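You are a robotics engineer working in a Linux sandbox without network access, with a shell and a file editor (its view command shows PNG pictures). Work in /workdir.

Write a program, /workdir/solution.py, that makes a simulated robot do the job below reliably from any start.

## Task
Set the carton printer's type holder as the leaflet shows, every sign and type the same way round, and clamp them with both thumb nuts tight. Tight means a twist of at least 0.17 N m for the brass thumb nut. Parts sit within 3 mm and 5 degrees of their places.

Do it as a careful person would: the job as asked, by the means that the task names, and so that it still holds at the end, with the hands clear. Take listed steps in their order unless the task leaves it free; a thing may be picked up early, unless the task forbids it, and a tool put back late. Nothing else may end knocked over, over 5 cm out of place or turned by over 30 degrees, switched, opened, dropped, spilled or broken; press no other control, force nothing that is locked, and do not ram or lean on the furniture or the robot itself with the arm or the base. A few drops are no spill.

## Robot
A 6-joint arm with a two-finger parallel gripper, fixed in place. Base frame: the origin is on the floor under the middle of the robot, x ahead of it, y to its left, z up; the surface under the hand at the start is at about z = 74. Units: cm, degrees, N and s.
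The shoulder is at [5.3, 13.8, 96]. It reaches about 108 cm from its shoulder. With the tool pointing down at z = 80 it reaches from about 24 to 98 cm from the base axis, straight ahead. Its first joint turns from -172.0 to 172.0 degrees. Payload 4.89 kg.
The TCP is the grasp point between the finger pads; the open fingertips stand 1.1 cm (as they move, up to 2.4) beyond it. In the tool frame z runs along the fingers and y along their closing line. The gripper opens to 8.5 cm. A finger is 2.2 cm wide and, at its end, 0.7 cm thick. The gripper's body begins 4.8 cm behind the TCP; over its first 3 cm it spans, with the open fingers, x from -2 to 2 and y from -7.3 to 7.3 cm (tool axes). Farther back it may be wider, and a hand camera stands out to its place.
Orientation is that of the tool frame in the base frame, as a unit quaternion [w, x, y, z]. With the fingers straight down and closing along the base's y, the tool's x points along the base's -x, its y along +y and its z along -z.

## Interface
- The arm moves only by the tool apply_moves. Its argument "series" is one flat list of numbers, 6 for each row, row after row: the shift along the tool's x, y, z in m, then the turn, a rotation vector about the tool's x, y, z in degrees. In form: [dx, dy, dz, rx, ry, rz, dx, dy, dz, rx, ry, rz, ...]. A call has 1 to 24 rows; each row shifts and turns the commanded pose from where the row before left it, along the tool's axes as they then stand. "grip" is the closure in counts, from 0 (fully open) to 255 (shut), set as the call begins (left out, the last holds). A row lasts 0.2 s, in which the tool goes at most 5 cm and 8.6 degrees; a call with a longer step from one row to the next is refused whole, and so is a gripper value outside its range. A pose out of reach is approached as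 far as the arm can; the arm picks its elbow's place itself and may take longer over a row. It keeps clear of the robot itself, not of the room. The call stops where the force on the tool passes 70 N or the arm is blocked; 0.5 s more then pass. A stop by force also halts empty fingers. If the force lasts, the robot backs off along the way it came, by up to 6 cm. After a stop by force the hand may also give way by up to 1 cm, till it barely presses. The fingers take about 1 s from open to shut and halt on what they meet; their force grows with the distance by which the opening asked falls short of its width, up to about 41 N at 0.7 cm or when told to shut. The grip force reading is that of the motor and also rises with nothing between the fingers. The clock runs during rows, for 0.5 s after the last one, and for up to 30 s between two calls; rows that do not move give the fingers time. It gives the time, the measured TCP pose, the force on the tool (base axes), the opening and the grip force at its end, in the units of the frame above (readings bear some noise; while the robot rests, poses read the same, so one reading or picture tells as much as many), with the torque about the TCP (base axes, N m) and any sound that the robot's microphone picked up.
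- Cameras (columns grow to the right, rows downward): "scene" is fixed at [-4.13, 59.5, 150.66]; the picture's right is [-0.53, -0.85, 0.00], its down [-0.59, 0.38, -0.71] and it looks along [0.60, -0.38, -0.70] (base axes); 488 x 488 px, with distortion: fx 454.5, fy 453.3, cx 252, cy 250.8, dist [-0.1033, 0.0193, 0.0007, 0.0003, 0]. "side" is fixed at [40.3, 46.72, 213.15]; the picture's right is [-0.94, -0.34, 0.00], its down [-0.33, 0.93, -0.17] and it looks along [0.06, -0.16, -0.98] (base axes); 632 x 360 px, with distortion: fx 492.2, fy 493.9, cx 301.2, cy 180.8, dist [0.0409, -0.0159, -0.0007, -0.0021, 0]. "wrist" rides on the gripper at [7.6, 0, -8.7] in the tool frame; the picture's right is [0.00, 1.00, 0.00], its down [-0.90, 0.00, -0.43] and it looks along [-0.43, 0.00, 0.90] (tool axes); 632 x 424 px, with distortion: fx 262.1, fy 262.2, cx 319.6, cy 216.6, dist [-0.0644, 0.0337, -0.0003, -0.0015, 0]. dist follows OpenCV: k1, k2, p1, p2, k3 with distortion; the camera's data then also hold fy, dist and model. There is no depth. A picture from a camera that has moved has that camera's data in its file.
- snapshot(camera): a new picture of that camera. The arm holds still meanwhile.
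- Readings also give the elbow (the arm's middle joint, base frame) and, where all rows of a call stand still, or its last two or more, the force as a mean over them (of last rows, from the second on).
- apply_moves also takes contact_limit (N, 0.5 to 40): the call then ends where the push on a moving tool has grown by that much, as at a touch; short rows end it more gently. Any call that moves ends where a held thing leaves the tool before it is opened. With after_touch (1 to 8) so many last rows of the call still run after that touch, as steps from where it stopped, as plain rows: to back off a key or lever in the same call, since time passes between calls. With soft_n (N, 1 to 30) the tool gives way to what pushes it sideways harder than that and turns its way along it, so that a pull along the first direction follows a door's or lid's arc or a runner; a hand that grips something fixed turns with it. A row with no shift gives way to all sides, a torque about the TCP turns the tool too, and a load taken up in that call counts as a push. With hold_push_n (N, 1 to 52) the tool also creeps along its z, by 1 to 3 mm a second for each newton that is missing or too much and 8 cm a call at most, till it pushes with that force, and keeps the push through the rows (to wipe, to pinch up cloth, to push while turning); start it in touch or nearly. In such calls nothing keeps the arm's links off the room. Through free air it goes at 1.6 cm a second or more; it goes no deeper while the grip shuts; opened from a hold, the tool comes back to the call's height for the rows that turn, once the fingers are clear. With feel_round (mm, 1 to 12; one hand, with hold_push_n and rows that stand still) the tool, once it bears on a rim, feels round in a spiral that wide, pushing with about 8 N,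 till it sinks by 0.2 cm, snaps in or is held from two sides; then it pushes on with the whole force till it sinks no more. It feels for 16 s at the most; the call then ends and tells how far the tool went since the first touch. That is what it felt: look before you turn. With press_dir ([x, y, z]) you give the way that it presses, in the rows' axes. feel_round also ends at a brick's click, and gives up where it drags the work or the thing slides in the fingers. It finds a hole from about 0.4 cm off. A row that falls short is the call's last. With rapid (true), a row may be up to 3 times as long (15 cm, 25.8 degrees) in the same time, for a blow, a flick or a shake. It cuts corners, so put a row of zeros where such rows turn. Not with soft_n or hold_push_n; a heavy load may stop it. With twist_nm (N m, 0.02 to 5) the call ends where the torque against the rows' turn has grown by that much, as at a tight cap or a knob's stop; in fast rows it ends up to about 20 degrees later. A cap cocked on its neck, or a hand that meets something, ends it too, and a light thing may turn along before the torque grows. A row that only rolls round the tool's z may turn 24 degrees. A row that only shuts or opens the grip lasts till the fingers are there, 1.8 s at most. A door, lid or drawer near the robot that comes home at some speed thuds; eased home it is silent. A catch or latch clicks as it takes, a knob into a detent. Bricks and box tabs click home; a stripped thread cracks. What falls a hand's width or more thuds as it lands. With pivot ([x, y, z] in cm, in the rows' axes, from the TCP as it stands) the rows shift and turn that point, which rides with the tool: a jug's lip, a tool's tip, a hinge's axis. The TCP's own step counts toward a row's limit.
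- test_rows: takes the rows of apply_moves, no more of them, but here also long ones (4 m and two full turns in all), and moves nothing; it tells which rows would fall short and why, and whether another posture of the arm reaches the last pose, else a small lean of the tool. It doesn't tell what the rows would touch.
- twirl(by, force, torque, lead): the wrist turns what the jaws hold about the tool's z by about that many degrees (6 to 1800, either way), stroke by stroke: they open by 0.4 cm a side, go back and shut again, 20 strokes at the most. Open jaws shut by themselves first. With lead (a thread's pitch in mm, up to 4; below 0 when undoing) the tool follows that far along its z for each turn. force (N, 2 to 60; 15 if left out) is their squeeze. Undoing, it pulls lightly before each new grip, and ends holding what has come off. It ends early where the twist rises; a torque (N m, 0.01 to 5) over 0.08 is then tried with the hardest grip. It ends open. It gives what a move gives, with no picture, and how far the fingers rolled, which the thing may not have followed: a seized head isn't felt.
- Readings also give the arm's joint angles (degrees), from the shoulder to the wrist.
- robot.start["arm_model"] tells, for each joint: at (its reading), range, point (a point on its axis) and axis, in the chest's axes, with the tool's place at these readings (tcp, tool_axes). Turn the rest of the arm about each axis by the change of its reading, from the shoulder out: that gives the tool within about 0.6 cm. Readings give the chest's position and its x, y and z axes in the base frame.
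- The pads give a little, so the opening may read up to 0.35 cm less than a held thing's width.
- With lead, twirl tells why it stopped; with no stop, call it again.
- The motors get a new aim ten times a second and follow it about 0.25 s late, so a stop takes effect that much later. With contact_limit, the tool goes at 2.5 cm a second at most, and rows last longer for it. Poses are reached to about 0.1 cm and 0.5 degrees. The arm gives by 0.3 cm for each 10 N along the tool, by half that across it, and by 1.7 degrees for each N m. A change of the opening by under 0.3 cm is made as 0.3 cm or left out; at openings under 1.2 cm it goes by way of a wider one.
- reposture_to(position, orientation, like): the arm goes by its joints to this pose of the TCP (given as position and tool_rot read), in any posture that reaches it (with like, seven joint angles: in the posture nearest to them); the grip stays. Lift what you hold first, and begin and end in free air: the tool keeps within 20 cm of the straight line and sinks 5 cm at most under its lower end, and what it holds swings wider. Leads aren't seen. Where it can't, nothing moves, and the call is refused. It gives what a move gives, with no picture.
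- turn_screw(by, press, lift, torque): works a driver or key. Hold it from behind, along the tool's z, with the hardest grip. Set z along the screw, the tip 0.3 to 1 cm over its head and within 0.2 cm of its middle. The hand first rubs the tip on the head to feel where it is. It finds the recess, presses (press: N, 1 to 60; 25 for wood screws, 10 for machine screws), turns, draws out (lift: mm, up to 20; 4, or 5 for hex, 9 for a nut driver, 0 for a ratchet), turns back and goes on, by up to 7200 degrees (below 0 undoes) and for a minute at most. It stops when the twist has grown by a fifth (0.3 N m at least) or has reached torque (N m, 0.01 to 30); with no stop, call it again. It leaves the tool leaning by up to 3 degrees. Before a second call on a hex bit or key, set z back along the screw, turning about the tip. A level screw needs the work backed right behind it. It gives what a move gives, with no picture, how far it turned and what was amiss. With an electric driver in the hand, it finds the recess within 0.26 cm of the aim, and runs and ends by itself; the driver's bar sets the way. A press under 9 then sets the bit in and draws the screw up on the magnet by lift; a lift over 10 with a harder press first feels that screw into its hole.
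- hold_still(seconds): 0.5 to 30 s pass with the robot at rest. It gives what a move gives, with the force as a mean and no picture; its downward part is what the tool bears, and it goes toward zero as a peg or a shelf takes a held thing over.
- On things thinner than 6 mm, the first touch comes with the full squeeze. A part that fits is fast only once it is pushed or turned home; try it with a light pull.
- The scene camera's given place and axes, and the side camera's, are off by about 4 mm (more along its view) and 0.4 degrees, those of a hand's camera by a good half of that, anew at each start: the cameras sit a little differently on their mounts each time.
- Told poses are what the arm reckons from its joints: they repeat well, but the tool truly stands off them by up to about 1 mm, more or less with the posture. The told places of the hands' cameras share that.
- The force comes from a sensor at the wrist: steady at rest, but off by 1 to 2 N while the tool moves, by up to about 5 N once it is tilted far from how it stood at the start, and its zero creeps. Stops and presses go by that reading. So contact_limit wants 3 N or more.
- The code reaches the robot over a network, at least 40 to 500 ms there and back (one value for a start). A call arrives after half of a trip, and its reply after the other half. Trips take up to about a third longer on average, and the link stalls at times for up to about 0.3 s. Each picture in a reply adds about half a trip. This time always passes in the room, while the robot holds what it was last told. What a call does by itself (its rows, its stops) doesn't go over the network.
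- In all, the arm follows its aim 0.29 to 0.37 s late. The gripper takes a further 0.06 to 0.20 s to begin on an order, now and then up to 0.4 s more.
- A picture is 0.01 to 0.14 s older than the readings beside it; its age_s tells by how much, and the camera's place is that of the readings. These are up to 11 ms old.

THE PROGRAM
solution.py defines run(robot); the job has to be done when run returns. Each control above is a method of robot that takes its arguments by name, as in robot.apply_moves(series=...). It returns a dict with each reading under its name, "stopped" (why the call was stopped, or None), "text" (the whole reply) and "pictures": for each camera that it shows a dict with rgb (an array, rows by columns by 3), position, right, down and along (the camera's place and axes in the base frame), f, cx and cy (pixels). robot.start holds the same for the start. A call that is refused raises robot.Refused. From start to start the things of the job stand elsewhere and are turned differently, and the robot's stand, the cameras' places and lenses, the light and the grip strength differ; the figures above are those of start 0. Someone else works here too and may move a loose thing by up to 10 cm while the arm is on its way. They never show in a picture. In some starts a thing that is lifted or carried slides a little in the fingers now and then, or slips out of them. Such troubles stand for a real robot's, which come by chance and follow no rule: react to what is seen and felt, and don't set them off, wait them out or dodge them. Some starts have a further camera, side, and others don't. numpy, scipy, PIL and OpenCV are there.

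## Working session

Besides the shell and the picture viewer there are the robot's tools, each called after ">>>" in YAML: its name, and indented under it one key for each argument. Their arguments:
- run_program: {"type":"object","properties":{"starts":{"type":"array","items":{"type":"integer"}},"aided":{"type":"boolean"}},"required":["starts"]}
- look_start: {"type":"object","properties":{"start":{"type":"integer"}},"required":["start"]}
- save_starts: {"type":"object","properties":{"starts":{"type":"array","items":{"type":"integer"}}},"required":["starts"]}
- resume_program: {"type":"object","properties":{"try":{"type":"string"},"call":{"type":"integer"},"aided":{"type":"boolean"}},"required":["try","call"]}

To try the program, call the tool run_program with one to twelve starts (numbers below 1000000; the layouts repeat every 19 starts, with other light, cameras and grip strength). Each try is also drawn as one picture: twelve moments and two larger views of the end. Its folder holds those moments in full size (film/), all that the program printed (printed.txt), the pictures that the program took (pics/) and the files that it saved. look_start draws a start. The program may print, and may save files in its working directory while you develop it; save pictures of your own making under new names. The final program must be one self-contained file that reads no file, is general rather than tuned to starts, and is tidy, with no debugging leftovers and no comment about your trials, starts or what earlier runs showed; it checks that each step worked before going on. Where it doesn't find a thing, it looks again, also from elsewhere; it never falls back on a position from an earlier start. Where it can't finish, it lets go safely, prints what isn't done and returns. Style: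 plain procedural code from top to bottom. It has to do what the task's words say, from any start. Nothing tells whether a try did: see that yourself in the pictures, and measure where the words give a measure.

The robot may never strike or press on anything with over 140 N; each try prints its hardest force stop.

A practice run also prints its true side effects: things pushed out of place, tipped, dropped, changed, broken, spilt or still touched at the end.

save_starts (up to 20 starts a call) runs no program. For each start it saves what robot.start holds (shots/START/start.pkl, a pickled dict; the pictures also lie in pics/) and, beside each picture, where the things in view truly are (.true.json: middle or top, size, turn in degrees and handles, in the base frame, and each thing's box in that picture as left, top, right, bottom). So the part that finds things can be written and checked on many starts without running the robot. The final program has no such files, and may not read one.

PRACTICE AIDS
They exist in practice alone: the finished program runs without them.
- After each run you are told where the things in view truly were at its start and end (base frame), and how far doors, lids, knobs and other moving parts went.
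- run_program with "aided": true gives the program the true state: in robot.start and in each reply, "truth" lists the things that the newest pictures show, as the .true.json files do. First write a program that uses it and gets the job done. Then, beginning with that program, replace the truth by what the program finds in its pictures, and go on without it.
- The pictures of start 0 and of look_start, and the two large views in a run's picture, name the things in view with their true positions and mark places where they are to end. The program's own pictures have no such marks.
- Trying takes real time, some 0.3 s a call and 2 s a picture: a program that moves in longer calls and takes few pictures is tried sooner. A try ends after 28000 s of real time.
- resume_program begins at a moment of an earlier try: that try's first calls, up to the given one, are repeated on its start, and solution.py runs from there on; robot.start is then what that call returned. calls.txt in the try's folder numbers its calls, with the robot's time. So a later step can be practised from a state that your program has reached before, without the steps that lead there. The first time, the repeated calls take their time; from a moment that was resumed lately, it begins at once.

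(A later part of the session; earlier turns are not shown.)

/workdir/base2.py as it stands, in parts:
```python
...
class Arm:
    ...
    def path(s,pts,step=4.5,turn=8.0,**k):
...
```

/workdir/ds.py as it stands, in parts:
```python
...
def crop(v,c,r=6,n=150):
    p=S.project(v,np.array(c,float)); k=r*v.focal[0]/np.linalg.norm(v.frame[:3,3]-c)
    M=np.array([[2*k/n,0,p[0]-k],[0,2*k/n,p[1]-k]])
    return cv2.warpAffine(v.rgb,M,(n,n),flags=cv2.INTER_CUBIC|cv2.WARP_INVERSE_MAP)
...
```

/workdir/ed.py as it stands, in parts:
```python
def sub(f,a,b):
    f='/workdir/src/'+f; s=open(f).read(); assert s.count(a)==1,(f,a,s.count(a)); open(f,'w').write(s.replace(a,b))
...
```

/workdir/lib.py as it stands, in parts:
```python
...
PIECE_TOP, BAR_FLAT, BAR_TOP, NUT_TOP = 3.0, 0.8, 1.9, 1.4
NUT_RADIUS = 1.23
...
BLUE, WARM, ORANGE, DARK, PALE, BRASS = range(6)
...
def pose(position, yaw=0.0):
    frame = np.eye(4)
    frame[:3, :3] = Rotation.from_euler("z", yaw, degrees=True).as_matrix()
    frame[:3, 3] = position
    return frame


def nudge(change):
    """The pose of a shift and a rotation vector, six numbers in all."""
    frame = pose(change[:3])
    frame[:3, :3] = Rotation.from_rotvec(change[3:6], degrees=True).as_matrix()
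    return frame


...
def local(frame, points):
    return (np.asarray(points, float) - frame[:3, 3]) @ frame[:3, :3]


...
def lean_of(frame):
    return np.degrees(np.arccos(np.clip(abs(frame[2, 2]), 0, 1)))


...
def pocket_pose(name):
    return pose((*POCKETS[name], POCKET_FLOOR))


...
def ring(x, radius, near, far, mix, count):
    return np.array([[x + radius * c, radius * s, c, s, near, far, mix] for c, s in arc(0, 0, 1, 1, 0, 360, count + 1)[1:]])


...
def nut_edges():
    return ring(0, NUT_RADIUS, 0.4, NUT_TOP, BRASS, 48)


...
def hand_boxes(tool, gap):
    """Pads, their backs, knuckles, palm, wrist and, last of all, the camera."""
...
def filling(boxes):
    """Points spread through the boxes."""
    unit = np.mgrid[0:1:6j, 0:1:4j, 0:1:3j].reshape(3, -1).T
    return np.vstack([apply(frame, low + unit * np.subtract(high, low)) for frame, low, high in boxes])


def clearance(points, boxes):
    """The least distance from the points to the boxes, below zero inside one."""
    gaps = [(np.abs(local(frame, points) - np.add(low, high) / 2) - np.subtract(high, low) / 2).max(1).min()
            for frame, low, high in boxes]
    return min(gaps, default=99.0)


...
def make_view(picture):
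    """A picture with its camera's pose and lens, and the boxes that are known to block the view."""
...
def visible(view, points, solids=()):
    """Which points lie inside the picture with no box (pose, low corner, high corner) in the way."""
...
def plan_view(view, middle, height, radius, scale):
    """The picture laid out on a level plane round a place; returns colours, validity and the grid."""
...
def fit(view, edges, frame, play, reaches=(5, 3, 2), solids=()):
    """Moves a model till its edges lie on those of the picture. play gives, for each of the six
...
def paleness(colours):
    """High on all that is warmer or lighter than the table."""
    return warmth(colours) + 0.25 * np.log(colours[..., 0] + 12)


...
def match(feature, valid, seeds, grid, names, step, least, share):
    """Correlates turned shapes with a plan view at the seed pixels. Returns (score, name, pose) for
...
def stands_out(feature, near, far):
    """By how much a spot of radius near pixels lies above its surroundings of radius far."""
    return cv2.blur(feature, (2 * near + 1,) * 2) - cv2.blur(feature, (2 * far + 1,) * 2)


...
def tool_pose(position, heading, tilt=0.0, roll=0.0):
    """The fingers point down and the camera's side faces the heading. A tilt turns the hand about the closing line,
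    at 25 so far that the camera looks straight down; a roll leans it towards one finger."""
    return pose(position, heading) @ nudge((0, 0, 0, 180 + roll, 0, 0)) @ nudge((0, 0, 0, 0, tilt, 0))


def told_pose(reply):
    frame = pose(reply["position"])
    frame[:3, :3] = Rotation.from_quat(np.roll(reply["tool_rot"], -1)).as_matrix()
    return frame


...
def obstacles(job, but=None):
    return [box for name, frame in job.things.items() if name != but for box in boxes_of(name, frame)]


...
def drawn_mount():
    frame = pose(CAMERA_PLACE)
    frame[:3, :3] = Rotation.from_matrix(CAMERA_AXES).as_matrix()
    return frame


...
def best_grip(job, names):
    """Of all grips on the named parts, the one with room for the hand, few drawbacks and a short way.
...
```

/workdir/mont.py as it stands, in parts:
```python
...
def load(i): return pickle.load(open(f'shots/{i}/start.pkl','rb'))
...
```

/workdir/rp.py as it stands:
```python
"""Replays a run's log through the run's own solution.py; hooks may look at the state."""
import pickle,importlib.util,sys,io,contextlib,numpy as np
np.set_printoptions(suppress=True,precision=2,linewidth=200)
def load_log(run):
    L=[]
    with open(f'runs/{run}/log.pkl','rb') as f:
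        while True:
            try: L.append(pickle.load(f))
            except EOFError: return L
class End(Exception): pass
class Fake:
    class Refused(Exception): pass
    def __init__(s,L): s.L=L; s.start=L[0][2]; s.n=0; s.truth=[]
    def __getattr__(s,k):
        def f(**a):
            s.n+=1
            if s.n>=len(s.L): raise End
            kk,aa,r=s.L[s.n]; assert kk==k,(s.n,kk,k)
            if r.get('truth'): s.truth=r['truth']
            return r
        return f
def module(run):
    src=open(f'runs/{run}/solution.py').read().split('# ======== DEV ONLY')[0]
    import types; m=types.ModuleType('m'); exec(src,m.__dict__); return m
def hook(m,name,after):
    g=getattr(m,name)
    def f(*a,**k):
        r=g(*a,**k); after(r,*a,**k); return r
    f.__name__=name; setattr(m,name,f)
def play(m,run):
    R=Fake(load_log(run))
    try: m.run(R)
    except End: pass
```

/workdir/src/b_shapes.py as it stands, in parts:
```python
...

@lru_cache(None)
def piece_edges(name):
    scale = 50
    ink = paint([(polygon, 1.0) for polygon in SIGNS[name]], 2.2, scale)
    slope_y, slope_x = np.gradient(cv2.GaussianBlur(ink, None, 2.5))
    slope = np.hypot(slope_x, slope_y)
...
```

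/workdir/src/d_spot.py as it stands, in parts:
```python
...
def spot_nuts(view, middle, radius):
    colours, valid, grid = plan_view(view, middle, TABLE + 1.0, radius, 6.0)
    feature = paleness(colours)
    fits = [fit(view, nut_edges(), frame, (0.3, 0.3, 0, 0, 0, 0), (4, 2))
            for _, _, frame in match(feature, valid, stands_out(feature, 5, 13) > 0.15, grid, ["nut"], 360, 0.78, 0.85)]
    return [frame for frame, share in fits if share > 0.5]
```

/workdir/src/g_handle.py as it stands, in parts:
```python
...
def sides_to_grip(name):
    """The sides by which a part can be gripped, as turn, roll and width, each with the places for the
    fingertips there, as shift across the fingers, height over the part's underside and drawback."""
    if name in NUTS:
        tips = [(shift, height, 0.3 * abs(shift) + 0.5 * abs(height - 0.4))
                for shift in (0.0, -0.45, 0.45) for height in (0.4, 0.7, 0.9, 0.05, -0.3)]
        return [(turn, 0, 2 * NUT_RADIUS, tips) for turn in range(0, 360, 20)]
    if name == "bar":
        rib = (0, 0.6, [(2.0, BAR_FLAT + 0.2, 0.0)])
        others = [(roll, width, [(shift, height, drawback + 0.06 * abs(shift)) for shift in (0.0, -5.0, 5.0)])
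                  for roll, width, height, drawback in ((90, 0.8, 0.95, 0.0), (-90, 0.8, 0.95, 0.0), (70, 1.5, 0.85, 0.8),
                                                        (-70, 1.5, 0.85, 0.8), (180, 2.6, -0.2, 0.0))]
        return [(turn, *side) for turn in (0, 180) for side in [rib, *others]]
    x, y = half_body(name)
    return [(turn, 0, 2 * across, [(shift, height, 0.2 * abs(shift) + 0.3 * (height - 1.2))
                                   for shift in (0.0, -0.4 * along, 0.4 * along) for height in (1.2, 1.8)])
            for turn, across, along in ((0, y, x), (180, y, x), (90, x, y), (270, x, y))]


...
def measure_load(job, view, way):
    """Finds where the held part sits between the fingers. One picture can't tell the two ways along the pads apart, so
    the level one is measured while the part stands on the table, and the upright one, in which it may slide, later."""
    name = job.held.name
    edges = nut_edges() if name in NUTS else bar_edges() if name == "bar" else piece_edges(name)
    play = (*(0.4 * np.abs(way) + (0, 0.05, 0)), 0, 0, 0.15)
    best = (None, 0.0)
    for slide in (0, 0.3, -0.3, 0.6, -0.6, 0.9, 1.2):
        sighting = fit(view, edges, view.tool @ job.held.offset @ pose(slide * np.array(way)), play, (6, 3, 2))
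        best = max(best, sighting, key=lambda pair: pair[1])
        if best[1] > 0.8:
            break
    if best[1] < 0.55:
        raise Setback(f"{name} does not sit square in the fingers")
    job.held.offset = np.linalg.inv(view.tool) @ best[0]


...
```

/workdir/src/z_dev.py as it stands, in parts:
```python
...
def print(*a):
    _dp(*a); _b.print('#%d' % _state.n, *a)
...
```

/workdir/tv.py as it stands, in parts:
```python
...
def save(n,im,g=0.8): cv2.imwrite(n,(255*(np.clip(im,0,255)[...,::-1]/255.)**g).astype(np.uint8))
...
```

View /workdir/a0.png

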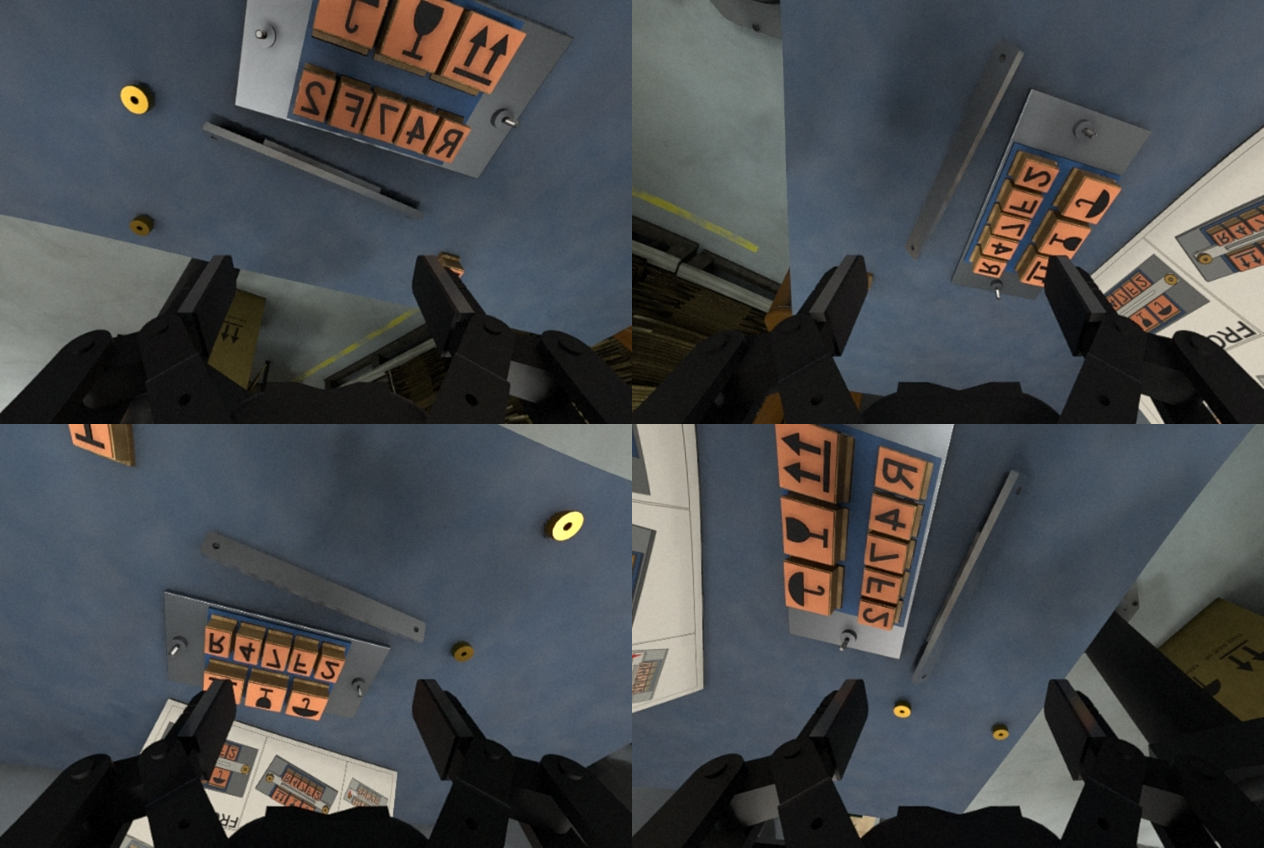

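```bash
cd /workdir; grep -n "nut" runs/021_start25/dev.txt | sed -n 1,200p | cut -c1-220 | tail -90
```

```text
744: take_stock one nut [48.82 27.94 74.  ] y0.0 l0.0
749: locate one nut q0.71 [48.94 27.83 74.7 ] y-116 tilt 0
750:DEV one nut [48.94 27.83 74.7 ] y-116 tilt 0 true [([49.0, 27.8, 74.7], -91.0, 0)] awry
751: relocate one nut [48.94 27.83 74.7 ] y-116 tilt 0 true [([33.2, 54.8, 74.7], -155.0, 0), ([49.0, 27.8, 74.7], -91.0, 0)]
752: best_grip one nut direct 0 tilt 0 roll 0 lean 0 w 2.5 open 4.7 drawback 0.00 room 0.92 tool [48.94 27.83 76.76] y83.5 l0.0 part [48.94 27.83 74.  ] y-116.5 l0.0 true [([33.2, 54.8, 74.7], -155.0, 0), ([49.0, 27.8, 7
777: locate one nut q0.71 [46.89 25.76 74.7 ] y66 tilt 0
778:DEV one nut [46.89 25.76 74.7 ] y66 tilt 0 true [([46.9, 25.8, 74.7], 140.0, 0)] awry
779: relocate one nut [46.89 25.76 74.7 ] y66 tilt 0 true [([33.2, 54.8, 74.7], -155.0, 0), ([46.9, 25.8, 74.7], 140.0, 0)]
780: best_grip one nut direct 0 tilt 0 roll 0 lean 0 w 2.5 open 4.7 drawback 0.00 room 3.97 tool [46.89 25.76 76.76] y66.2 l0.0 part [46.89 25.76 74.  ] y66.2 l0.0 true [([33.2, 54.8, 74.7], -155.0, 0), ([46.9, 25.8, 74.
800: take_stock one nut [46.76 25.71 74.  ] y0.0 l0.0
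805: locate one nut q0.71 [46.96 25.67 74.7 ] y-115 tilt 0
806:DEV one nut [46.96 25.67 74.7 ] y-115 tilt 0 true [([47.0, 25.6, 74.7], 29.0, 0)] awry
807: relocate one nut [46.96 25.67 74.7 ] y-115 tilt 0 true [([33.2, 54.8, 74.7], -155.0, 0), ([47.0, 25.6, 74.7], 29.0, 0)]
808: best_grip one nut direct 0 tilt 0 roll 0 lean 0 w 2.5 open 4.7 drawback 0.00 room 5.63 tool [46.96 25.67 76.76] y44.5 l0.0 part [46.96 25.67 74.  ] y-115.5 l0.0 true [([33.2, 54.8, 74.7], -155.0, 0), ([47.0, 25.6, 7
814:one nut slipped out of the fingers
826: take_stock one nut [46.02 25.74 74.  ] y0.0 l0.0
830: locate one nut q0.71 [45.92 25.84 74.7 ] y-26 tilt 0
831:DEV one nut [45.92 25.84 74.7 ] y-26 tilt 0 true [([46.0, 25.8, 74.7], 33.0, 0)] awry
832: relocate one nut [45.92 25.84 74.7 ] y-26 tilt 0 true [([33.2, 54.8, 74.7], -155.0, 0), ([46.0, 25.8, 74.7], 33.0, 0)]
833: best_grip one nut direct 0 tilt 0 roll 0 lean 0 w 2.5 open 4.7 drawback 0.00 room 2.93 tool [45.92 25.84 76.76] y-25.5 l0.0 part [45.92 25.84 74.  ] y-25.5 l0.0 true [([33.2, 54.8, 74.7], -155.0, 0), ([46.0, 25.8, 7
852: take_stock one nut [46.76 25.86 74.  ] y0.0 l0.0
853: take_stock one nut [46.94 25.74 74.  ] y0.0 l0.0
857: relocate one nut [46.94 25.74 74.7 ] y0 tilt 0 true [([33.2, 54.8, 74.7], -155.0, 0), ([46.9, 25.8, 74.7], 13.0, 0)]
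858: best_grip one nut direct 1 tilt 0 roll 0 lean 0 w 2.5 open 4.1 drawback -0.48 room 2.84 tool [46.94 25.74 76.76] y100.0 l0.0 part [46.94 25.74 74.  ] y0.0 l0.0 true [([33.2, 54.8, 74.7], -155.0, 0), ([46.9, 25.8, 74
862: take_stock one nut [46.96 25.66 74.  ] y0.0 l0.0
863: best_grip one nut direct 1 tilt 0 roll 0 lean 0 w 2.5 open 4.1 drawback -0.48 room 2.86 tool [46.96 25.66 76.76] y100.0 l0.0 part [46.96 25.66 74.  ] y0.0 l0.0 true [([33.2, 54.8, 74.7], -155.0, 0), ([46.9, 25.8, 74
872:INJECT one nut at [-10.89  -1.44]
887: locate one nut q0.44 [48.77 41.19 76.35] y98 tilt 52
888:DEV one nut [48.77 41.19 76.35] y98 tilt 52 true [([48.8, 41.2, 76.2], -171.0, 43)] awry
889: relocate one nut [48.77 41.19 76.35] y98 tilt 52 true [([33.2, 54.8, 74.7], -155.0, 0), ([48.8, 41.2, 76.2], -171.0, 43)]
890: best_grip one nut direct 0 tilt -30 roll 0 lean 44 w 2.5 open 3.3 drawback 1.14 room 0.12 tool [46.66 40.77 78.53] y92.1 l44.2 part [49.18 41.55 75.92] y97.9 l51.8 true [([33.2, 54.8, 74.7], -155.0, 0), ([48.8, 41.2
896:the fingers did not close on one nut as they should
912: locate one nut q0.46 [49.02 40.83 76.32] y-34 tilt 48
913:DEV one nut [49.02 40.83 76.32] y-34 tilt 48 true [([49.0, 40.8, 76.3], -149.0, 46)] awry
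914: relocate one nut [49.02 40.83 76.32] y-34 tilt 48 true [([33.2, 54.8, 74.7], -155.0, 0), ([49.0, 40.8, 76.3], -149.0, 46)]
915: best_grip one nut direct 0 tilt 45 roll 0 lean 39 w 2.5 open 4.1 drawback 1.00 room 0.09 tool [47.28 41.51 78.75] y-122.0 l39.4 part [49.5  41.02 75.85] y-34.0 l47.7 true [([33.2, 54.8, 74.7], -155.0, 0), ([49.0, 40
936: take_stock one nut [41.8  47.91 74.  ] y0.0 l0.0
937: take_stock other nut [33.27 54.89 74.  ] y0.0 l0.0
938: take_stock one nut [41.74 47.74 74.  ] y0.0 l0.0
940: relocate one nut [41.74 47.74 74.7 ] y0 tilt 0 true [([33.2, 54.8, 74.7], -155.0, 0), ([41.8, 48.0, 74.7], -93.0, 0)]
941: best_grip one nut direct 1 tilt 0 roll 0 lean 0 w 2.5 open 4.1 drawback -0.48 room 0.88 tool [41.74 47.74 76.76] y80.0 l0.0 part [41.74 47.74 74.  ] y0.0 l0.0 true [([33.2, 54.8, 74.7], -155.0, 0), ([41.8, 48.0, 74.
945: take_stock one nut [41.79 47.99 74.  ] y0.0 l0.0
946: best_grip one nut direct 1 tilt 0 roll 0 lean 0 w 2.5 open 4.1 drawback -0.48 room 1.02 tool [41.79 47.99 76.76] y80.0 l0.0 part [41.79 47.99 74.  ] y0.0 l0.0 true [([33.2, 54.8, 74.7], -155.0, 0), ([41.8, 48.0, 74.
969:one nut withstands 0.30 N m
970: best_grip other nut direct 1 tilt 0 roll 0 lean 0 w 2.5 open 4.1 drawback -0.48 room 6.74 tool [33.27 54.89 76.76] y-40.0 l0.0 part [33.27 54.89 74.  ] y0.0 l0.0 true [([33.2, 54.8, 74.7], -155.0, 0), ([49.1, 44.3, 
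974: take_stock other nut [33.12 54.9  74.  ] y0.0 l0.0
975: best_grip other nut direct 1 tilt 0 roll 0 lean 0 w 2.5 open 4.1 drawback -0.48 room 6.85 tool [33.12 54.9  76.76] y-40.0 l0.0 part [33.12 54.9  74.  ] y0.0 l0.0 true [([33.2, 54.8, 74.7], -155.0, 0), ([49.1, 44.3, 
984:INJECT other nut at [11.76 -0.39]
1000: locate other nut q0.57 [62.97 29.61 77.42] y166 tilt 180
1001:DEV other nut [62.97 29.61 77.42] y166 tilt 180 true [([63.1, 29.6, 77.9], 96.0, 155)] awry
1002: relocate other nut [62.97 29.61 77.42] y166 tilt 180 true [([63.1, 29.6, 77.9], 96.0, 155), ([49.1, 44.3, 78.0], 143.0, 0)]
1003: best_grip other nut direct 0 tilt 150 roll 0 lean 30 w 2.5 open 4.7 drawback 2.91 room 0.43 tool [63.68 28.61 80.22] y-54.5 l30.0 part [62.97 29.61 78.12] y165.5 l0.0 true [([63.1, 29.6, 77.9], 96.0, 155), ([49.1, 
1009:the fingers did not close on other nut as they should
1026: locate other nut q0.64 [63.17 30.31 77.42] y132 tilt 180
1027:DEV other nut [63.17 30.31 77.42] y132 tilt 180 true [([63.2, 30.3, 77.4], 61.0, 180)] awry
1028: relocate other nut [63.17 30.31 77.42] y132 tilt 180 true [([63.2, 30.3, 77.4], 61.0, 180), ([49.1, 44.3, 78.0], 143.0, 0)]
1029: best_grip other nut direct 0 tilt -135 roll 0 lean 45 w 2.5 open 4.7 drawback 3.03 room 0.56 tool [64.2  29.15 80.07] y131.7 l45.0 part [63.17 30.31 78.12] y131.7 l0.0 true [([63.2, 30.3, 77.4], 61.0, 180), ([49.1,
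1035:the fingers did not close on other nut as they should
1052: locate other nut q0.62 [63.06 30.42 77.42] y35 tilt 180
1053:DEV other nut [63.06 30.42 77.42] y35 tilt 180 true [([63.1, 30.4, 77.4], 59.0, 180)] awry
1054: relocate other nut [63.06 30.42 77.42] y35 tilt 180 true [([63.1, 30.4, 77.4], 59.0, 180), ([49.1, 44.3, 78.0], 143.0, 0)]
1055: best_grip other nut direct 0 tilt -135 roll 0 lean 45 w 2.5 open 4.7 drawback 2.78 room 0.19 tool [62.6  30.88 79.57] y-44.9 l45.0 part [63.06 30.42 78.12] y35.1 l0.0 true [([63.1, 30.4, 77.4], 59.0, 180), ([49.1, 
1059:the fingers met something on their way down to other nut
1076: locate other nut q0.63 [63.04 30.4  77.56] y-85 tilt 180
1077:DEV other nut [63.04 30.4  77.56] y-85 tilt 180 true [([63.1, 30.4, 77.4], 59.0, 180)] awry
1078: relocate other nut [63.04 30.4  77.56] y-85 tilt 180 true [([63.1, 30.4, 77.4], 59.0, 180), ([49.1, 44.3, 78.0], 143.0, 0)]
1079: best_grip other nut direct 0 tilt 150 roll 0 lean 30 w 2.5 open 4.1 drawback 2.93 room 0.17 tool [62.81 30.64 80.15] y134.7 l30.0 part [63.04 30.4  78.26] y-85.3 l0.0 true [([63.1, 30.4, 77.4], 59.0, 180), ([49.1, 
1099: take_stock other nut [68.7  20.93 74.  ] y0.0 l0.0; T [59.35  9.97 74.  ] y-45.1 l0.0
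1101: take_stock other nut [68.51 21.1  74.  ] y0.0 l0.0; T [59.38  9.92 74.  ] y-45.0 l0.0
1103: locate other nut q0.49 [68.7  20.91 75.25] y25 tilt 92
1104:DEV other nut [68.7  20.91 75.25] y25 tilt 92 true [([68.7, 20.9, 75.3], 44.0, 90)] awry
1105: relocate other nut [68.7  20.91 75.25] y25 tilt 92 true [([68.7, 20.9, 75.3], 44.0, 90), ([49.1, 44.3, 78.0], 143.0, 0)]
1106: best_grip other nut direct 0 tilt 75 roll 0 lean 19 w 2.5 open 4.7 drawback 1.07 room 2.05 tool [67.54 21.81 77.13] y129.5 l19.0 part [69.17 20.38 75.27] y25.2 l87.7 true [([68.7, 20.9, 75.3], 44.0, 90), ([49.1, 44
1129: take_stock other nut [69.65 19.72 74.  ] y0.0 l0.0; T [59.39  9.91 74.  ] y-44.8 l0.0
1131: locate other nut q0.72 [69.82 19.61 74.7 ] y48 tilt 0
1132:DEV other nut [69.82 19.61 74.7 ] y48 tilt 0 true [([69.8, 19.6, 74.7], 33.0, 0)] awry
1133: relocate other nut [69.82 19.61 74.7 ] y48 tilt 0 true [([69.8, 19.6, 74.7], 33.0, 0), ([49.1, 44.3, 78.0], 143.0, 0)]
1134: best_grip other nut direct 0 tilt 0 roll 0 lean 0 w 2.5 open 4.7 drawback 0.00 room 3.75 tool [69.82 19.61 76.76] y-31.6 l0.0 part [69.82 19.61 74.  ] y48.4 l0.0 true [([69.8, 19.6, 74.7], 33.0, 0), ([49.1, 44.3, 7
1155: take_stock other nut [70.19 19.41 74.  ] y0.0 l0.0; T [59.36  9.99 74.  ] y-45.3 l0.0
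1158: locate other nut q0.72 [70.2 19.4 74.7] y-42 tilt 0
1159:DEV other nut [70.2 19.4 74.7] y-42 tilt 0 true [([70.2, 19.4, 74.7], 20.0, 0)] awry
1160: relocate other nut [70.2 19.4 74.7] y-42 tilt 0 true [([70.2, 19.4, 74.7], 20.0, 0), ([49.1, 44.3, 78.0], 143.0, 0)]
1161: best_grip other nut direct 0 tilt 0 roll 0 lean 0 w 2.5 open 4.7 drawback 0.00 room 2.00 tool [70.2  19.4  76.76] y58.0 l0.0 part [70.2 19.4 74. ] y-42.0 l0.0 true [([70.2, 19.4, 74.7], 20.0, 0), ([49.1, 44.3, 78.0
1182: take_stock other nut [70.24 19.36 74.  ] y0.0 l0.0
1183: take_stock other nut [70.19 19.41 74.  ] y0.0 l0.0; T [59.34  9.96 74.  ] y-45.2 l0.0
1186: relocate other nut [70.19 19.41 74.7 ] y0 tilt 0 true [([70.3, 19.4, 74.7], -83.0, 0), ([49.1, 44.3, 78.0], 143.0, 0)]
1187: best_grip other nut direct 1 tilt 0 roll 0 lean 0 w 2.5 open 4.1 drawback -0.48 room 2.93 tool [70.19 19.41 76.76] y80.0 l0.0 part [70.19 19.41 74.  ] y0.0 l0.0 true [([70.3, 19.4, 74.7], -83.0, 0), ([49.1, 44.3, 7
1191: take_stock other nut [70.21 19.28 74.  ] y0.0 l0.0
1192: best_grip other nut direct 1 tilt 0 roll 0 lean 0 w 2.5 open 4.1 drawback -0.48 room 3.03 tool [70.21 19.28 76.76] y80.0 l0.0 part [70.21 19.28 74.  ] y0.0 l0.0 true [([70.3, 19.4, 74.7], -83.0, 0), ([49.1, 44.3, 7
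1214:other nut withstands 0.30 N m
```

```bash
cd /workdir; ls runs | tr '\n' ' '; nproc; free -g | head -2; cat ds.py | head -60
```

```text
002_start8 003_start0 004_start0 005_start0 006_start0 007_start0 008_start0 009_start0 010_start0 011_start0 013_start0 014_start1 014_start2 014_start3 014_start4 015_start10 015_start5 015_start6 015_start7 015_start8 015_start9 016_start11 016_start12 016_start13 016_start18 016_start7 016_start9 017_start10 017_start14 017_start15 017_start16 017_start17 017_start6 018_start10 018_start14 018_start15 018_start16 018_start17 018_start18 019_start21 019_start24 019_start25 019_start27 019_start29 019_start33 020_start21 020_start33 021_start10 021_start14 021_start15 021_start16 021_start17 021_start25 2
               total        used        free      shared  buff/cache   available
Mem:               3           0           3           0           0           3
import pickle,glob,numpy as np,cv2
import lib as S
from tv import save,NM
def samples(pat='runs/01[78]_*/drop*.pkl'):
    out=[]
    for f in sorted(glob.glob(pat)):
        d=pickle.load(open(f,'rb')); d['f']=f
        for v in d['views']: v.rgb=v.rgb.astype(np.float32)
        out.append(d)
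    return out
def crop(v,c,r=6,n=150):
    p=S.project(v,np.array(c,float)); k=r*v.focal[0]/np.linalg.norm(v.frame[:3,3]-c)
    M=np.array([[2*k/n,0,p[0]-k],[0,2*k/n,p[1]-k]])
    return cv2.warpAffine(v.rgb,M,(n,n),flags=cv2.INTER_CUBIC|cv2.WARP_INVERSE_MAP)
if __name__=='__main__':
    D=[d for d in samples() if d['t']['tilt']>1 or d['t']['foot_top_z'][0]>74.2]
    rows=[]
    for d in D:
        t=[crop(v,d['t']['centre'],15 if d['name']=='bar' else 4.5,125) for v in d['views']]; t+= [t[0]*0]*(4-len(t))
        im=np.hstack(t); cv2.putText(im,'%s %d'%(d['name'],d['t']['tilt']),(3,14),0,0.5,(255,255,0),1); rows.append(im)
    print(len(rows)); rows+=[rows[0]*0]*(-len(rows)%3)
    save('a0.png',np.vstack([np.hstack(rows[k:k+3]) for k in range(0,len(rows),3)]))
```

```bash
cd /workdir; cat > nd.py <<'E'
"""dataset of views with upright nuts on the table"""
import rp,glob,os,pickle,numpy as np,lib as S
out=[]
for d in sorted(glob.glob('runs/019_*')+glob.glob('runs/021_*')+glob.glob('runs/016_*')+glob.glob('runs/015_*')+glob.glob('runs/014_*')):
    if not os.path.exists(d+'/log.pkl'): continue
    L=rp.load_log(d[5:]); gap=8.5; tool=None; k=0; mine=[]
    for n,(kk,a,r) in enumerate(L):
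        if 'finger_gap' in r and kk!='snapshot': gap=r['finger_gap']; tool=S.told_pose(r)
        if kk=='snapshot' and 'wrist' in r['pictures'] and r.get('truth'):
            p=r['pictures']['wrist']; v=S.make_view(p)
            v.tool=S.pose(tool[:3,3]); v.tool[:3,:3]=v.frame[:3,:3]@S.drawn_mount()[:3,:3].T
            v.solids=S.hand_boxes(v.tool,gap)[:-1]
            nuts=[t for t in r['truth'] if t['name']=='brass thumb nut']
            good=[t for t in nuts if t['tilt']<2 and abs(t['centre'][2]-74.7)<.15 and S.visible(v,np.array(t['centre'])+np.array([[0,0,0],[1.3,0,0],[-1.3,0,0],[0,1.3,0],[0,-1.3,0]])).all() and np.linalg.norm(t['centre'][:2]-v.frame[:2,3])<0.9*(v.frame[2,3]-74)]
            if good:
                v.rgb=v.rgb.astype(np.uint8); mine.append(dict(run=d[5:],n=n,view=v,nuts=nuts,good=good))
    rng=np.random.default_rng(0)
    if len(mine)>22: mine=[mine[i] for i in sorted(rng.choice(len(mine),22,replace=False))]
    out+=mine; print(d,len(mine)); del L
pickle.dump(out,open('nuts.pkl','wb'))
E
export OMP_NUM_THREADS=1; python nd.py; ls -la nuts.pkl
```

```text
runs/014_start1 22
runs/014_start2 12
runs/014_start3 6
runs/014_start4 12
runs/015_start10 12
runs/015_start5 15
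runs/015_start6 22
runs/015_start7 7
runs/015_start8 14
runs/015_start9 5
runs/016_start11 12
runs/016_start12 13
runs/016_start13 9
runs/016_start18 10
runs/016_start7 14
runs/016_start9 22
runs/019_start21 9
runs/019_start24 11
runs/019_start25 22
runs/019_start27 19
runs/019_start29 11
runs/019_start33 14
runs/021_start10 22
runs/021_start14 22
runs/021_start15 22
runs/021_start16 22
runs/021_start17 22
runs/021_start25 22
-rw-r--r-- 1 agent agent 342250078 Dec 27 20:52 nuts.pkl
```

```bash
cd /workdir; cat > n1.py <<'E'
import pickle,numpy as np,lib as S,collections,cv2
from ds import crop
from tv import save
np.set_printoptions(suppress=True,precision=2,linewidth=200)
D=pickle.load(open('nuts.pkl','rb'))
st=collections.defaultdict(list); bad=[]
for d in D:
    v=d['view']; u=v.rgb; v.rgb=u.astype(np.float32)
    for t in d['good']:
        c=np.array(t['centre'])
        colours,valid,grid=S.plan_view(v,c,75.0,5,6.0); f=S.paleness(colours)
        near=np.linalg.norm(grid-c,axis=-1)<0.9
        so=S.stands_out(f,5,13)[near].max()
        m=S.match(f,valid,near,grid,['nut'],360,0.0,0.85)
        sc=m[0][0] if m else 0
        fr,sh=S.fit(v,S.nut_edges(),m[0][2],(0.3,0.3,0,0,0,0),(4,2)) if m else (np.eye(4),0)
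        ok=so>0.15 and sc>0.78 and sh>0.5
        ang=np.degrees(np.arctan(np.linalg.norm(c[:2]-v.frame[:2,3])/(v.frame[2,3]-74)))
        st[d['run']].append((ok,so,sc,sh,np.linalg.norm(fr[:2,3]-c[:2])))
        if not ok:
            im=crop(v,c,3,125); cv2.putText(im,'%.2f %.2f %.2f'%(so,sc,sh),(1,12),0,0.42,(255,255,0),1); cv2.putText(im,'%s a%d'%(d['run'][9:],ang),(1,120),0,0.42,(255,255,0),1); bad.append(im)
    v.rgb=u
for k,x in st.items():
    x=np.array(x,float); print(k,len(x),'ok %.2f'%x[:,0].mean(),np.median(x[:,1:],0),x[:,1:].min(0),x[:,4].max().round(2))
print(len(bad)); bad=bad[:120]; bad+=[bad[0]*0]*(-len(bad)%12)
save('a0.png',np.vstack([np.hstack(bad[k:k+12]) for k in range(0,len(bad),12)]))
E
export OMP_NUM_THREADS=1; python n1.py
```

```text
014_start1 25 ok 0.72 [0.58 0.94 0.9  0.23] [0.52 0.   0.   0.08] 76.52
014_start2 18 ok 0.94 [0.54 0.93 0.99 0.17] [0.27 0.77 0.58 0.01] 0.31
014_start3 8 ok 0.88 [0.64 0.93 0.76 0.27] [0.22 0.   0.   0.04] 46.92
014_start4 14 ok 0.86 [0.56 0.92 0.94 0.63] [0.4  0.   0.   0.39] 73.7
015_start10 14 ok 0.86 [0.63 0.94 0.88 0.4 ] [0.29 0.   0.   0.3 ] 65.94
015_start5 16 ok 0.50 [0.59 0.93 0.51 0.28] [0.2  0.   0.   0.13] 66.56
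015_start6 24 ok 0.71 [0.64 0.93 0.81 0.52] [0.33 0.   0.   0.1 ] 64.12
015_start7 9 ok 1.00 [0.58 0.94 0.98 0.2 ] [0.28 0.92 0.69 0.01] 0.58
015_start8 14 ok 0.79 [0.59 0.95 0.84 0.32] [0.39 0.   0.   0.17] 70.36
015_start9 6 ok 1.00 [0.57 0.95 0.98 0.28] [0.53 0.94 0.71 0.13] 0.53
016_start11 17 ok 0.82 [0.55 0.94 0.9  0.34] [0.4  0.   0.   0.06] 70.47
016_start12 14 ok 0.79 [0.55 0.93 0.95 0.32] [0.35 0.   0.   0.22] 64.38
016_start13 11 ok 0.73 [0.65 0.95 0.71 0.44] [0.3  0.   0.   0.17] 67.98
016_start18 11 ok 0.73 [0.63 0.94 0.67 0.2 ] [0.13 0.   0.   0.07] 61.98
016_start7 15 ok 0.80 [0.58 0.93 0.98 0.51] [0.28 0.   0.   0.07] 61.41
016_start9 22 ok 0.95 [0.61 0.95 0.83 0.28] [0.5  0.87 0.42 0.11] 0.6
019_start21 16 ok 0.81 [0.58 0.94 0.98 0.21] [0.46 0.   0.   0.08] 80.34
019_start24 12 ok 0.75 [0.62 0.94 0.73 0.57] [0.23 0.   0.   0.35] 47.94
019_start25 23 ok 0.91 [0.66 0.98 0.75 0.15] [0.54 0.94 0.27 0.09] 0.46
019_start27 19 ok 0.74 [0.61 0.94 0.9  0.14] [0.3  0.   0.   0.02] 70.38
019_start29 13 ok 0.77 [0.56 0.93 0.9  0.4 ] [0.19 0.   0.   0.18] 65.84
019_start33 16 ok 0.69 [0.59 0.94 0.9  0.2 ] [0.2  0.   0.   0.03] 73.17
021_start10 27 ok 0.78 [0.56 0.95 0.81 0.41] [0.27 0.   0.   0.21] 65.94
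021_start14 30 ok 0.67 [0.59 0.95 0.75 0.47] [0.4  0.56 0.31 0.15] 0.7
021_start15 23 ok 0.61 [0.56 0.94 0.85 0.22] [0.27 0.89 0.33 0.06] 0.46
021_start16 23 ok 0.52 [0.58 0.93 0.77 0.49] [0.42 0.   0.   0.21] 51.77
021_start17 23 ok 0.52 [0.6  0.96 0.52 0.22] [0.45 0.9  0.42 0.05] 0.66
021_start25 24 ok 0.42 [0.59 0.95 0.46 0.23] [0.42 0.92 0.27 0.07] 0.42
129
```

View /workdir/a0.png

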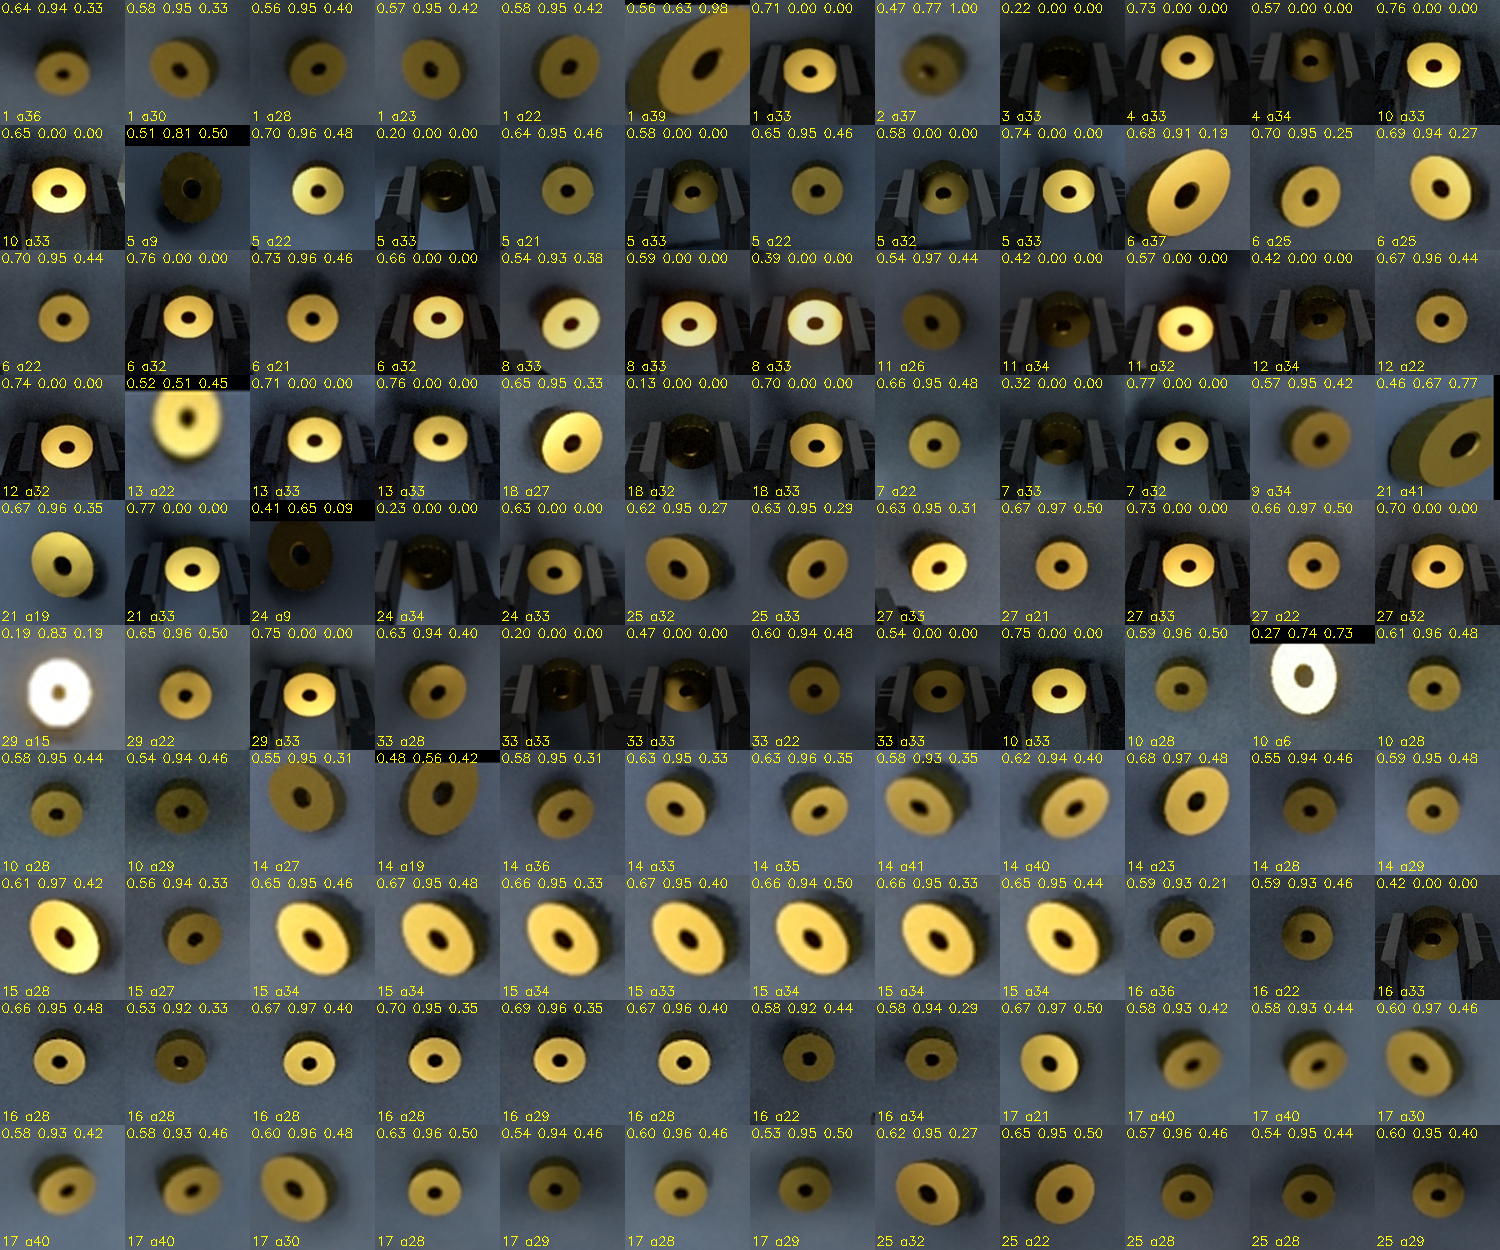

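```bash
cd /workdir; cat > n2.py <<'E'
import pickle,numpy as np,lib as S,collections,cv2,re
from ds import crop
from tv import save
np.set_printoptions(suppress=True,precision=2,linewidth=200)
D=pickle.load(open('nuts.pkl','rb'))
def mount(run):
    for l in open(f'runs/{run}/dev.txt') if __import__('os').path.exists(f'runs/{run}/dev.txt') else []:
        if l.startswith(' calibrate'):
            a,b=[np.array(x.split(),float) for x in re.findall(r'\[([^\]]*)\]',l)[:2]]
            m=S.drawn_mount()@S.nudge((0,0,0,*b)); m[:3,3]=a; return m
M={r:mount(r) for r in {d['run'] for d in D}}
R=S.NUT_RADIUS
models={'old':S.nut_edges(),'top brass':S.ring(0,R,1.4,1.4,S.BRASS,48),'top pale':S.ring(0,R,1.4,1.4,S.PALE,48),'outline pale':S.ring(0,R,.4,1.4,S.PALE,48)}
res=collections.defaultdict(list); held=collections.defaultdict(list); bad=[]
for d in D:
    v=d['view']; u=v.rgb; v.rgb=u.astype(np.float32)
    if M[d['run']] is None: continue
    v.frame=v.tool@M[d['run']]
    for t in d['good']:
        c=np.array(t['centre'])
        isheld=np.linalg.norm(v.tool[:3,3]-c)<3
        colours,valid,grid=S.plan_view(v,c,75.0,5,6.0); f=S.paleness(colours)
        near=np.linalg.norm(grid-c,axis=-1)<0.9
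        m=S.match(f,valid,near,grid,['nut'],360,0.0,0.85)
        if isheld: fr0=S.pose((*c[:2],74))
        elif m and m[0][0]>0.78: fr0=m[0][2]
        else: continue
        for k,e in models.items():
            fr,sh=S.fit(v,e,fr0,(0.3,0.3,0,0,0,0),(4,2))
            w=c[:2]-v.frame[:2,3]; w/=np.linalg.norm(w); er=fr[:2,3]-c[:2]
            (held if isheld else res)[k].append((sh,np.linalg.norm(er),er@w))
            if k=='top pale' and (sh<0.6 or np.linalg.norm(er)>0.35):
                im=crop(v,c,3,125); cv2.putText(im,'%.2f %.2f'%(sh,np.linalg.norm(er)),(1,12),0,0.42,(255,255,0),1); cv2.putText(im,d['run'][9:],(1,120),0,0.42,(255,255,0),1); bad.append(im)
    v.rgb=u
for nm,rr in (('table',res),('held',held)):
  for k,x in rr.items():
    x=np.array(x); print(nm,k,len(x),'share pct',np.percentile(x[:,0],[0,2,10,50]),'err',np.percentile(x[:,1],[50,90,98,100]),'radial',x[:,2].mean().round(2),x[:,2].std().round(2))
bad=bad[:48]; bad+=[bad[0]*0]*(-len(bad)%12)
save('a0.png',np.vstack([np.hstack(bad[k:k+12]) for k in range(0,len(bad),12)]))
E
export OMP_NUM_THREADS=1; python n2.py
```

```text
table old 386 share pct [0.   0.29 0.4  0.81] err [0.13 0.26 0.34 0.5 ] radial 0.1 0.11
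table top brass 386 share pct [0.   0.81 1.   1.  ] err [0.08 0.16 0.24 0.31] radial -0.03 0.07
table top pale 386 share pct [0.83 0.94 1.   1.  ] err [0.07 0.15 0.22 0.29] radial -0.02 0.06
table outline pale 386 share pct [0.19 0.27 0.38 0.71] err [0.15 0.29 0.44 0.63] radial 0.13 0.12
held old 31 share pct [0.69 0.69 0.74 0.83] err [0.06 0.1  0.12 0.13] radial -0.01 0.06
held top brass 31 share pct [0.53 0.53 0.64 1.  ] err [0.06 0.12 0.15 0.16] radial -0.02 0.07
held top pale 31 share pct [0.47 0.51 0.56 1.  ] err [0.06 0.12 0.16 0.18] radial -0.02 0.07
held outline pale 31 share pct [0.49 0.52 0.61 0.77] err [0.06 0.11 0.13 0.13] radial 0.01 0.06
```

View /workdir/a0.png

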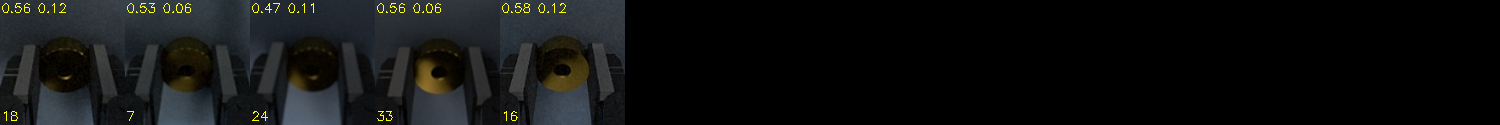

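```bash
cd /workdir; python - <<'E'
from ed import *
sub('b_shapes.py','''@lru_cache(None)
def nut_edges():
    return ring(0, NUT_RADIUS, 0.4, NUT_TOP, BRASS, 48)
''','''@lru_cache(None)
def nut_edges(shaded):
    """The rim of a nut's top or, as that hardly shows in the shade of the hand, its whole outline."""
    return ring(0, NUT_RADIUS, 0.4, NUT_TOP, BRASS, 48) if shaded else ring(0, NUT_RADIUS, NUT_TOP, NUT_TOP, PALE, 48)
''')
sub('d_spot.py','fit(view, nut_edges(), frame','fit(view, nut_edges(False), frame')
sub('d_spot.py','''    return [frame for frame, share in fits if share > 0.5]''','''    return [frame for frame, share in fits if share > 0.8]''')
sub('g_handle.py','nut_edges() if name','nut_edges(True) if name')
sub('g_handle.py','''                  for roll, width, height, drawback in ((90, 0.8, 0.95, 0.0), (-90, 0.8, 0.95, 0.0), (70, 1.5, 0.85, 0.8),
                                                        (-70, 1.5, 0.85, 0.8), (180, 2.6, -0.2, 0.0))]''','''                  for roll, width, height, drawback in ((90, 0.8, 0.95, 0.0), (-90, 0.8, 0.95, 0.0), (132, 2.4, -0.5, 0.9),
                                                        (-132, 2.4, -0.5, 0.9), (180, 2.6, -0.2, 0.0))]''')
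E
./build.sh
cat > n3.py <<'E'
import pickle,numpy as np,lib as S,collections,cv2,re,glob,rp
from ds import crop,samples
from tv import save
np.set_printoptions(suppress=True,precision=2,linewidth=200)
bad=[]; tot=0
def check(v,truth,tag,mid,rad):
    global tot; tot+=1
    for fr in S.spot_nuts(v,mid,rad):
        c=fr[:3,3]+(0,0,.7); n=[t for t in truth if t['name']=='brass thumb nut' and np.linalg.norm(t['centre'][:2]-c[:2])<3]
        if n and n[0]['tilt']<2 and abs(n[0]['centre'][2]-74.7)<.2: continue
        im=crop(v,c,3,125); cv2.putText(im,'%s'%(('t%d z%.1f'%(n[0]['tilt'],n[0]['centre'][2])) if n else 'none'),(1,12),0,0.42,(255,255,0),1); cv2.putText(im,tag,(1,120),0,0.42,(255,255,0),1); bad.append(im)
for run in ['021_start25','021_start10','021_start16','021_start14']:
    L=rp.load_log(run); gap=8.5
    for n,(kk,a,r) in enumerate(L):
        if 'finger_gap' in r and kk!='snapshot': gap=r['finger_gap']; tool=S.told_pose(r)
        if kk=='snapshot' and 'wrist' in r['pictures'] and r.get('truth') and gap>8 and n>20:
            v=S.make_view(r['pictures']['wrist']); v.solids=S.hand_boxes(tool,gap)[:-1]
            check(v,r['truth'],'%s #%d'%(run[9:],n),tool[:2,3],16)
    del L
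print(tot,len(bad))
bad=bad[:96]; bad+=[bad[0]*0]*(-len(bad)%12)
save('a0.png',np.vstack([np.hstack(bad[k:k+12]) for k in range(0,len(bad),12)]))
E
export OMP_NUM_THREADS=1; python n3.py
```

```text
356 16
```

View /workdir/a0.png

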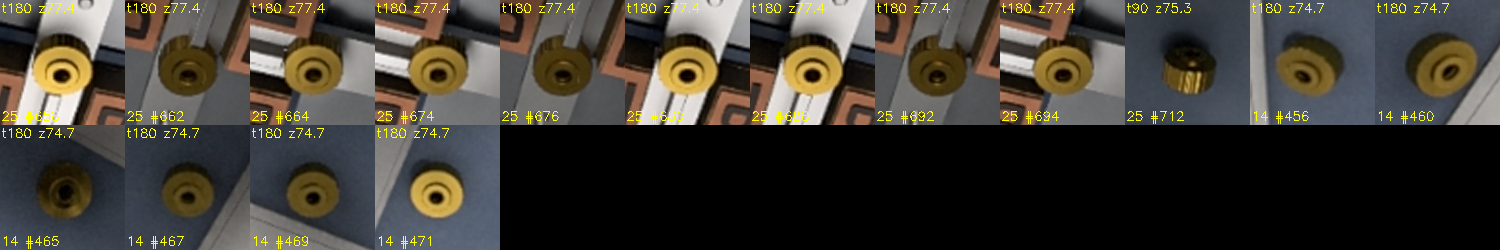

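```bash
cd /workdir; cat > t21.py <<'E'
import lib as S,numpy as np
from types import SimpleNamespace as N
from scipy.spatial.transform import Rotation as R
np.set_printoptions(suppress=True,precision=2,linewidth=200)
H=S.pose((67.84,36.44,74),-43.6)
for sgn in (1,-1):
  for off in (0,-2,-5):
    things={'holder':H,'leaflet':H@S.pose((-7.4,15.78,0),-12)}
    for n in S.POCKETS: things[n]=H@S.pocket_pose(n)
    f=S.pose((57.89,30.66,74.87)); f[:3,:3]=R.from_euler('ZYX',(-52,0,sgn*132),degrees=True).as_matrix(); f[:3,3]+=off*H[:3,1]
    things['bar']=f@S.pose((0,0,-0.95))
    job=N(things=things,awry={'bar'},shoulder=np.array([5.3,13.8,96]),aim=S.tool_pose((60,30,93),-27),tried=[],done=set())
    for k in range(3):
        g=S.best_grip(job,['bar']); job.tried.append(g.tool)
        pts=S.filling(S.hand_boxes(g.tool,g.opening)+S.hand_boxes(g.tool,g.width)[:2])
        print(sgn,off,g.roll,g.tilt,'lean %.0f'%S.lean_of(g.tool),g.opening,'room %.2f'%S.clearance(pts,S.obstacles(job,'bar')),'low %.2f'%pts[:,2].min(),S.local(things['bar'],g.tool[:3,3]))
E
python t21.py
```

```text
1 0 -90 0 lean 42 3.0 room 2.47 low 74.22 [0.   2.93 0.4 ]
1 0 90 0 lean 42 3.0 room 2.47 low 74.22 [0.   2.93 0.4 ]
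1 0 -90 0 lean 42 3.0 room 3.16 low 74.22 [5.   2.93 0.4 ]
1 -2 -90 0 lean 42 3.0 room 4.43 low 74.22 [0.   2.93 0.4 ]
1 -2 90 0 lean 42 3.0 room 4.43 low 74.22 [0.   2.93 0.4 ]
1 -2 -90 0 lean 42 3.0 room 5.16 low 74.22 [5.   2.93 0.4 ]
1 -5 -90 0 lean 42 3.0 room 7.43 low 74.22 [0.   2.93 0.4 ]
1 -5 90 0 lean 42 3.0 room 7.43 low 74.22 [0.   2.93 0.4 ]
1 -5 -90 0 lean 42 3.0 room 8.07 low 74.22 [5.   2.93 0.4 ]
-1 0 132 0 lean 0 4.6 room 0.68 low 74.34 [ 0.   -1.09 -0.58]
-1 0 -132 0 lean 0 4.6 room 0.68 low 74.34 [ 0.   -1.09 -0.58]
-1 0 132 0 lean 0 4.6 room 0.68 low 74.34 [ 5.   -1.09 -0.58]
-1 -2 132 0 lean 0 4.6 room 1.05 low 74.34 [ 0.   -1.09 -0.58]
-1 -2 -132 0 lean 0 4.6 room 1.05 low 74.34 [ 0.   -1.09 -0.58]
-1 -2 132 0 lean 0 4.6 room 1.78 low 74.34 [ 5.   -1.09 -0.58]
-1 -5 90 0 lean 42 3.0 room 1.15 low 74.22 [-0.   -2.93  0.4 ]
-1 -5 -90 0 lean 42 3.0 room 1.15 low 74.22 [-0.   -2.93  0.4 ]
-1 -5 90 0 lean 42 3.0 room 1.25 low 74.22 [ 5.   -2.93  0.4 ]
```

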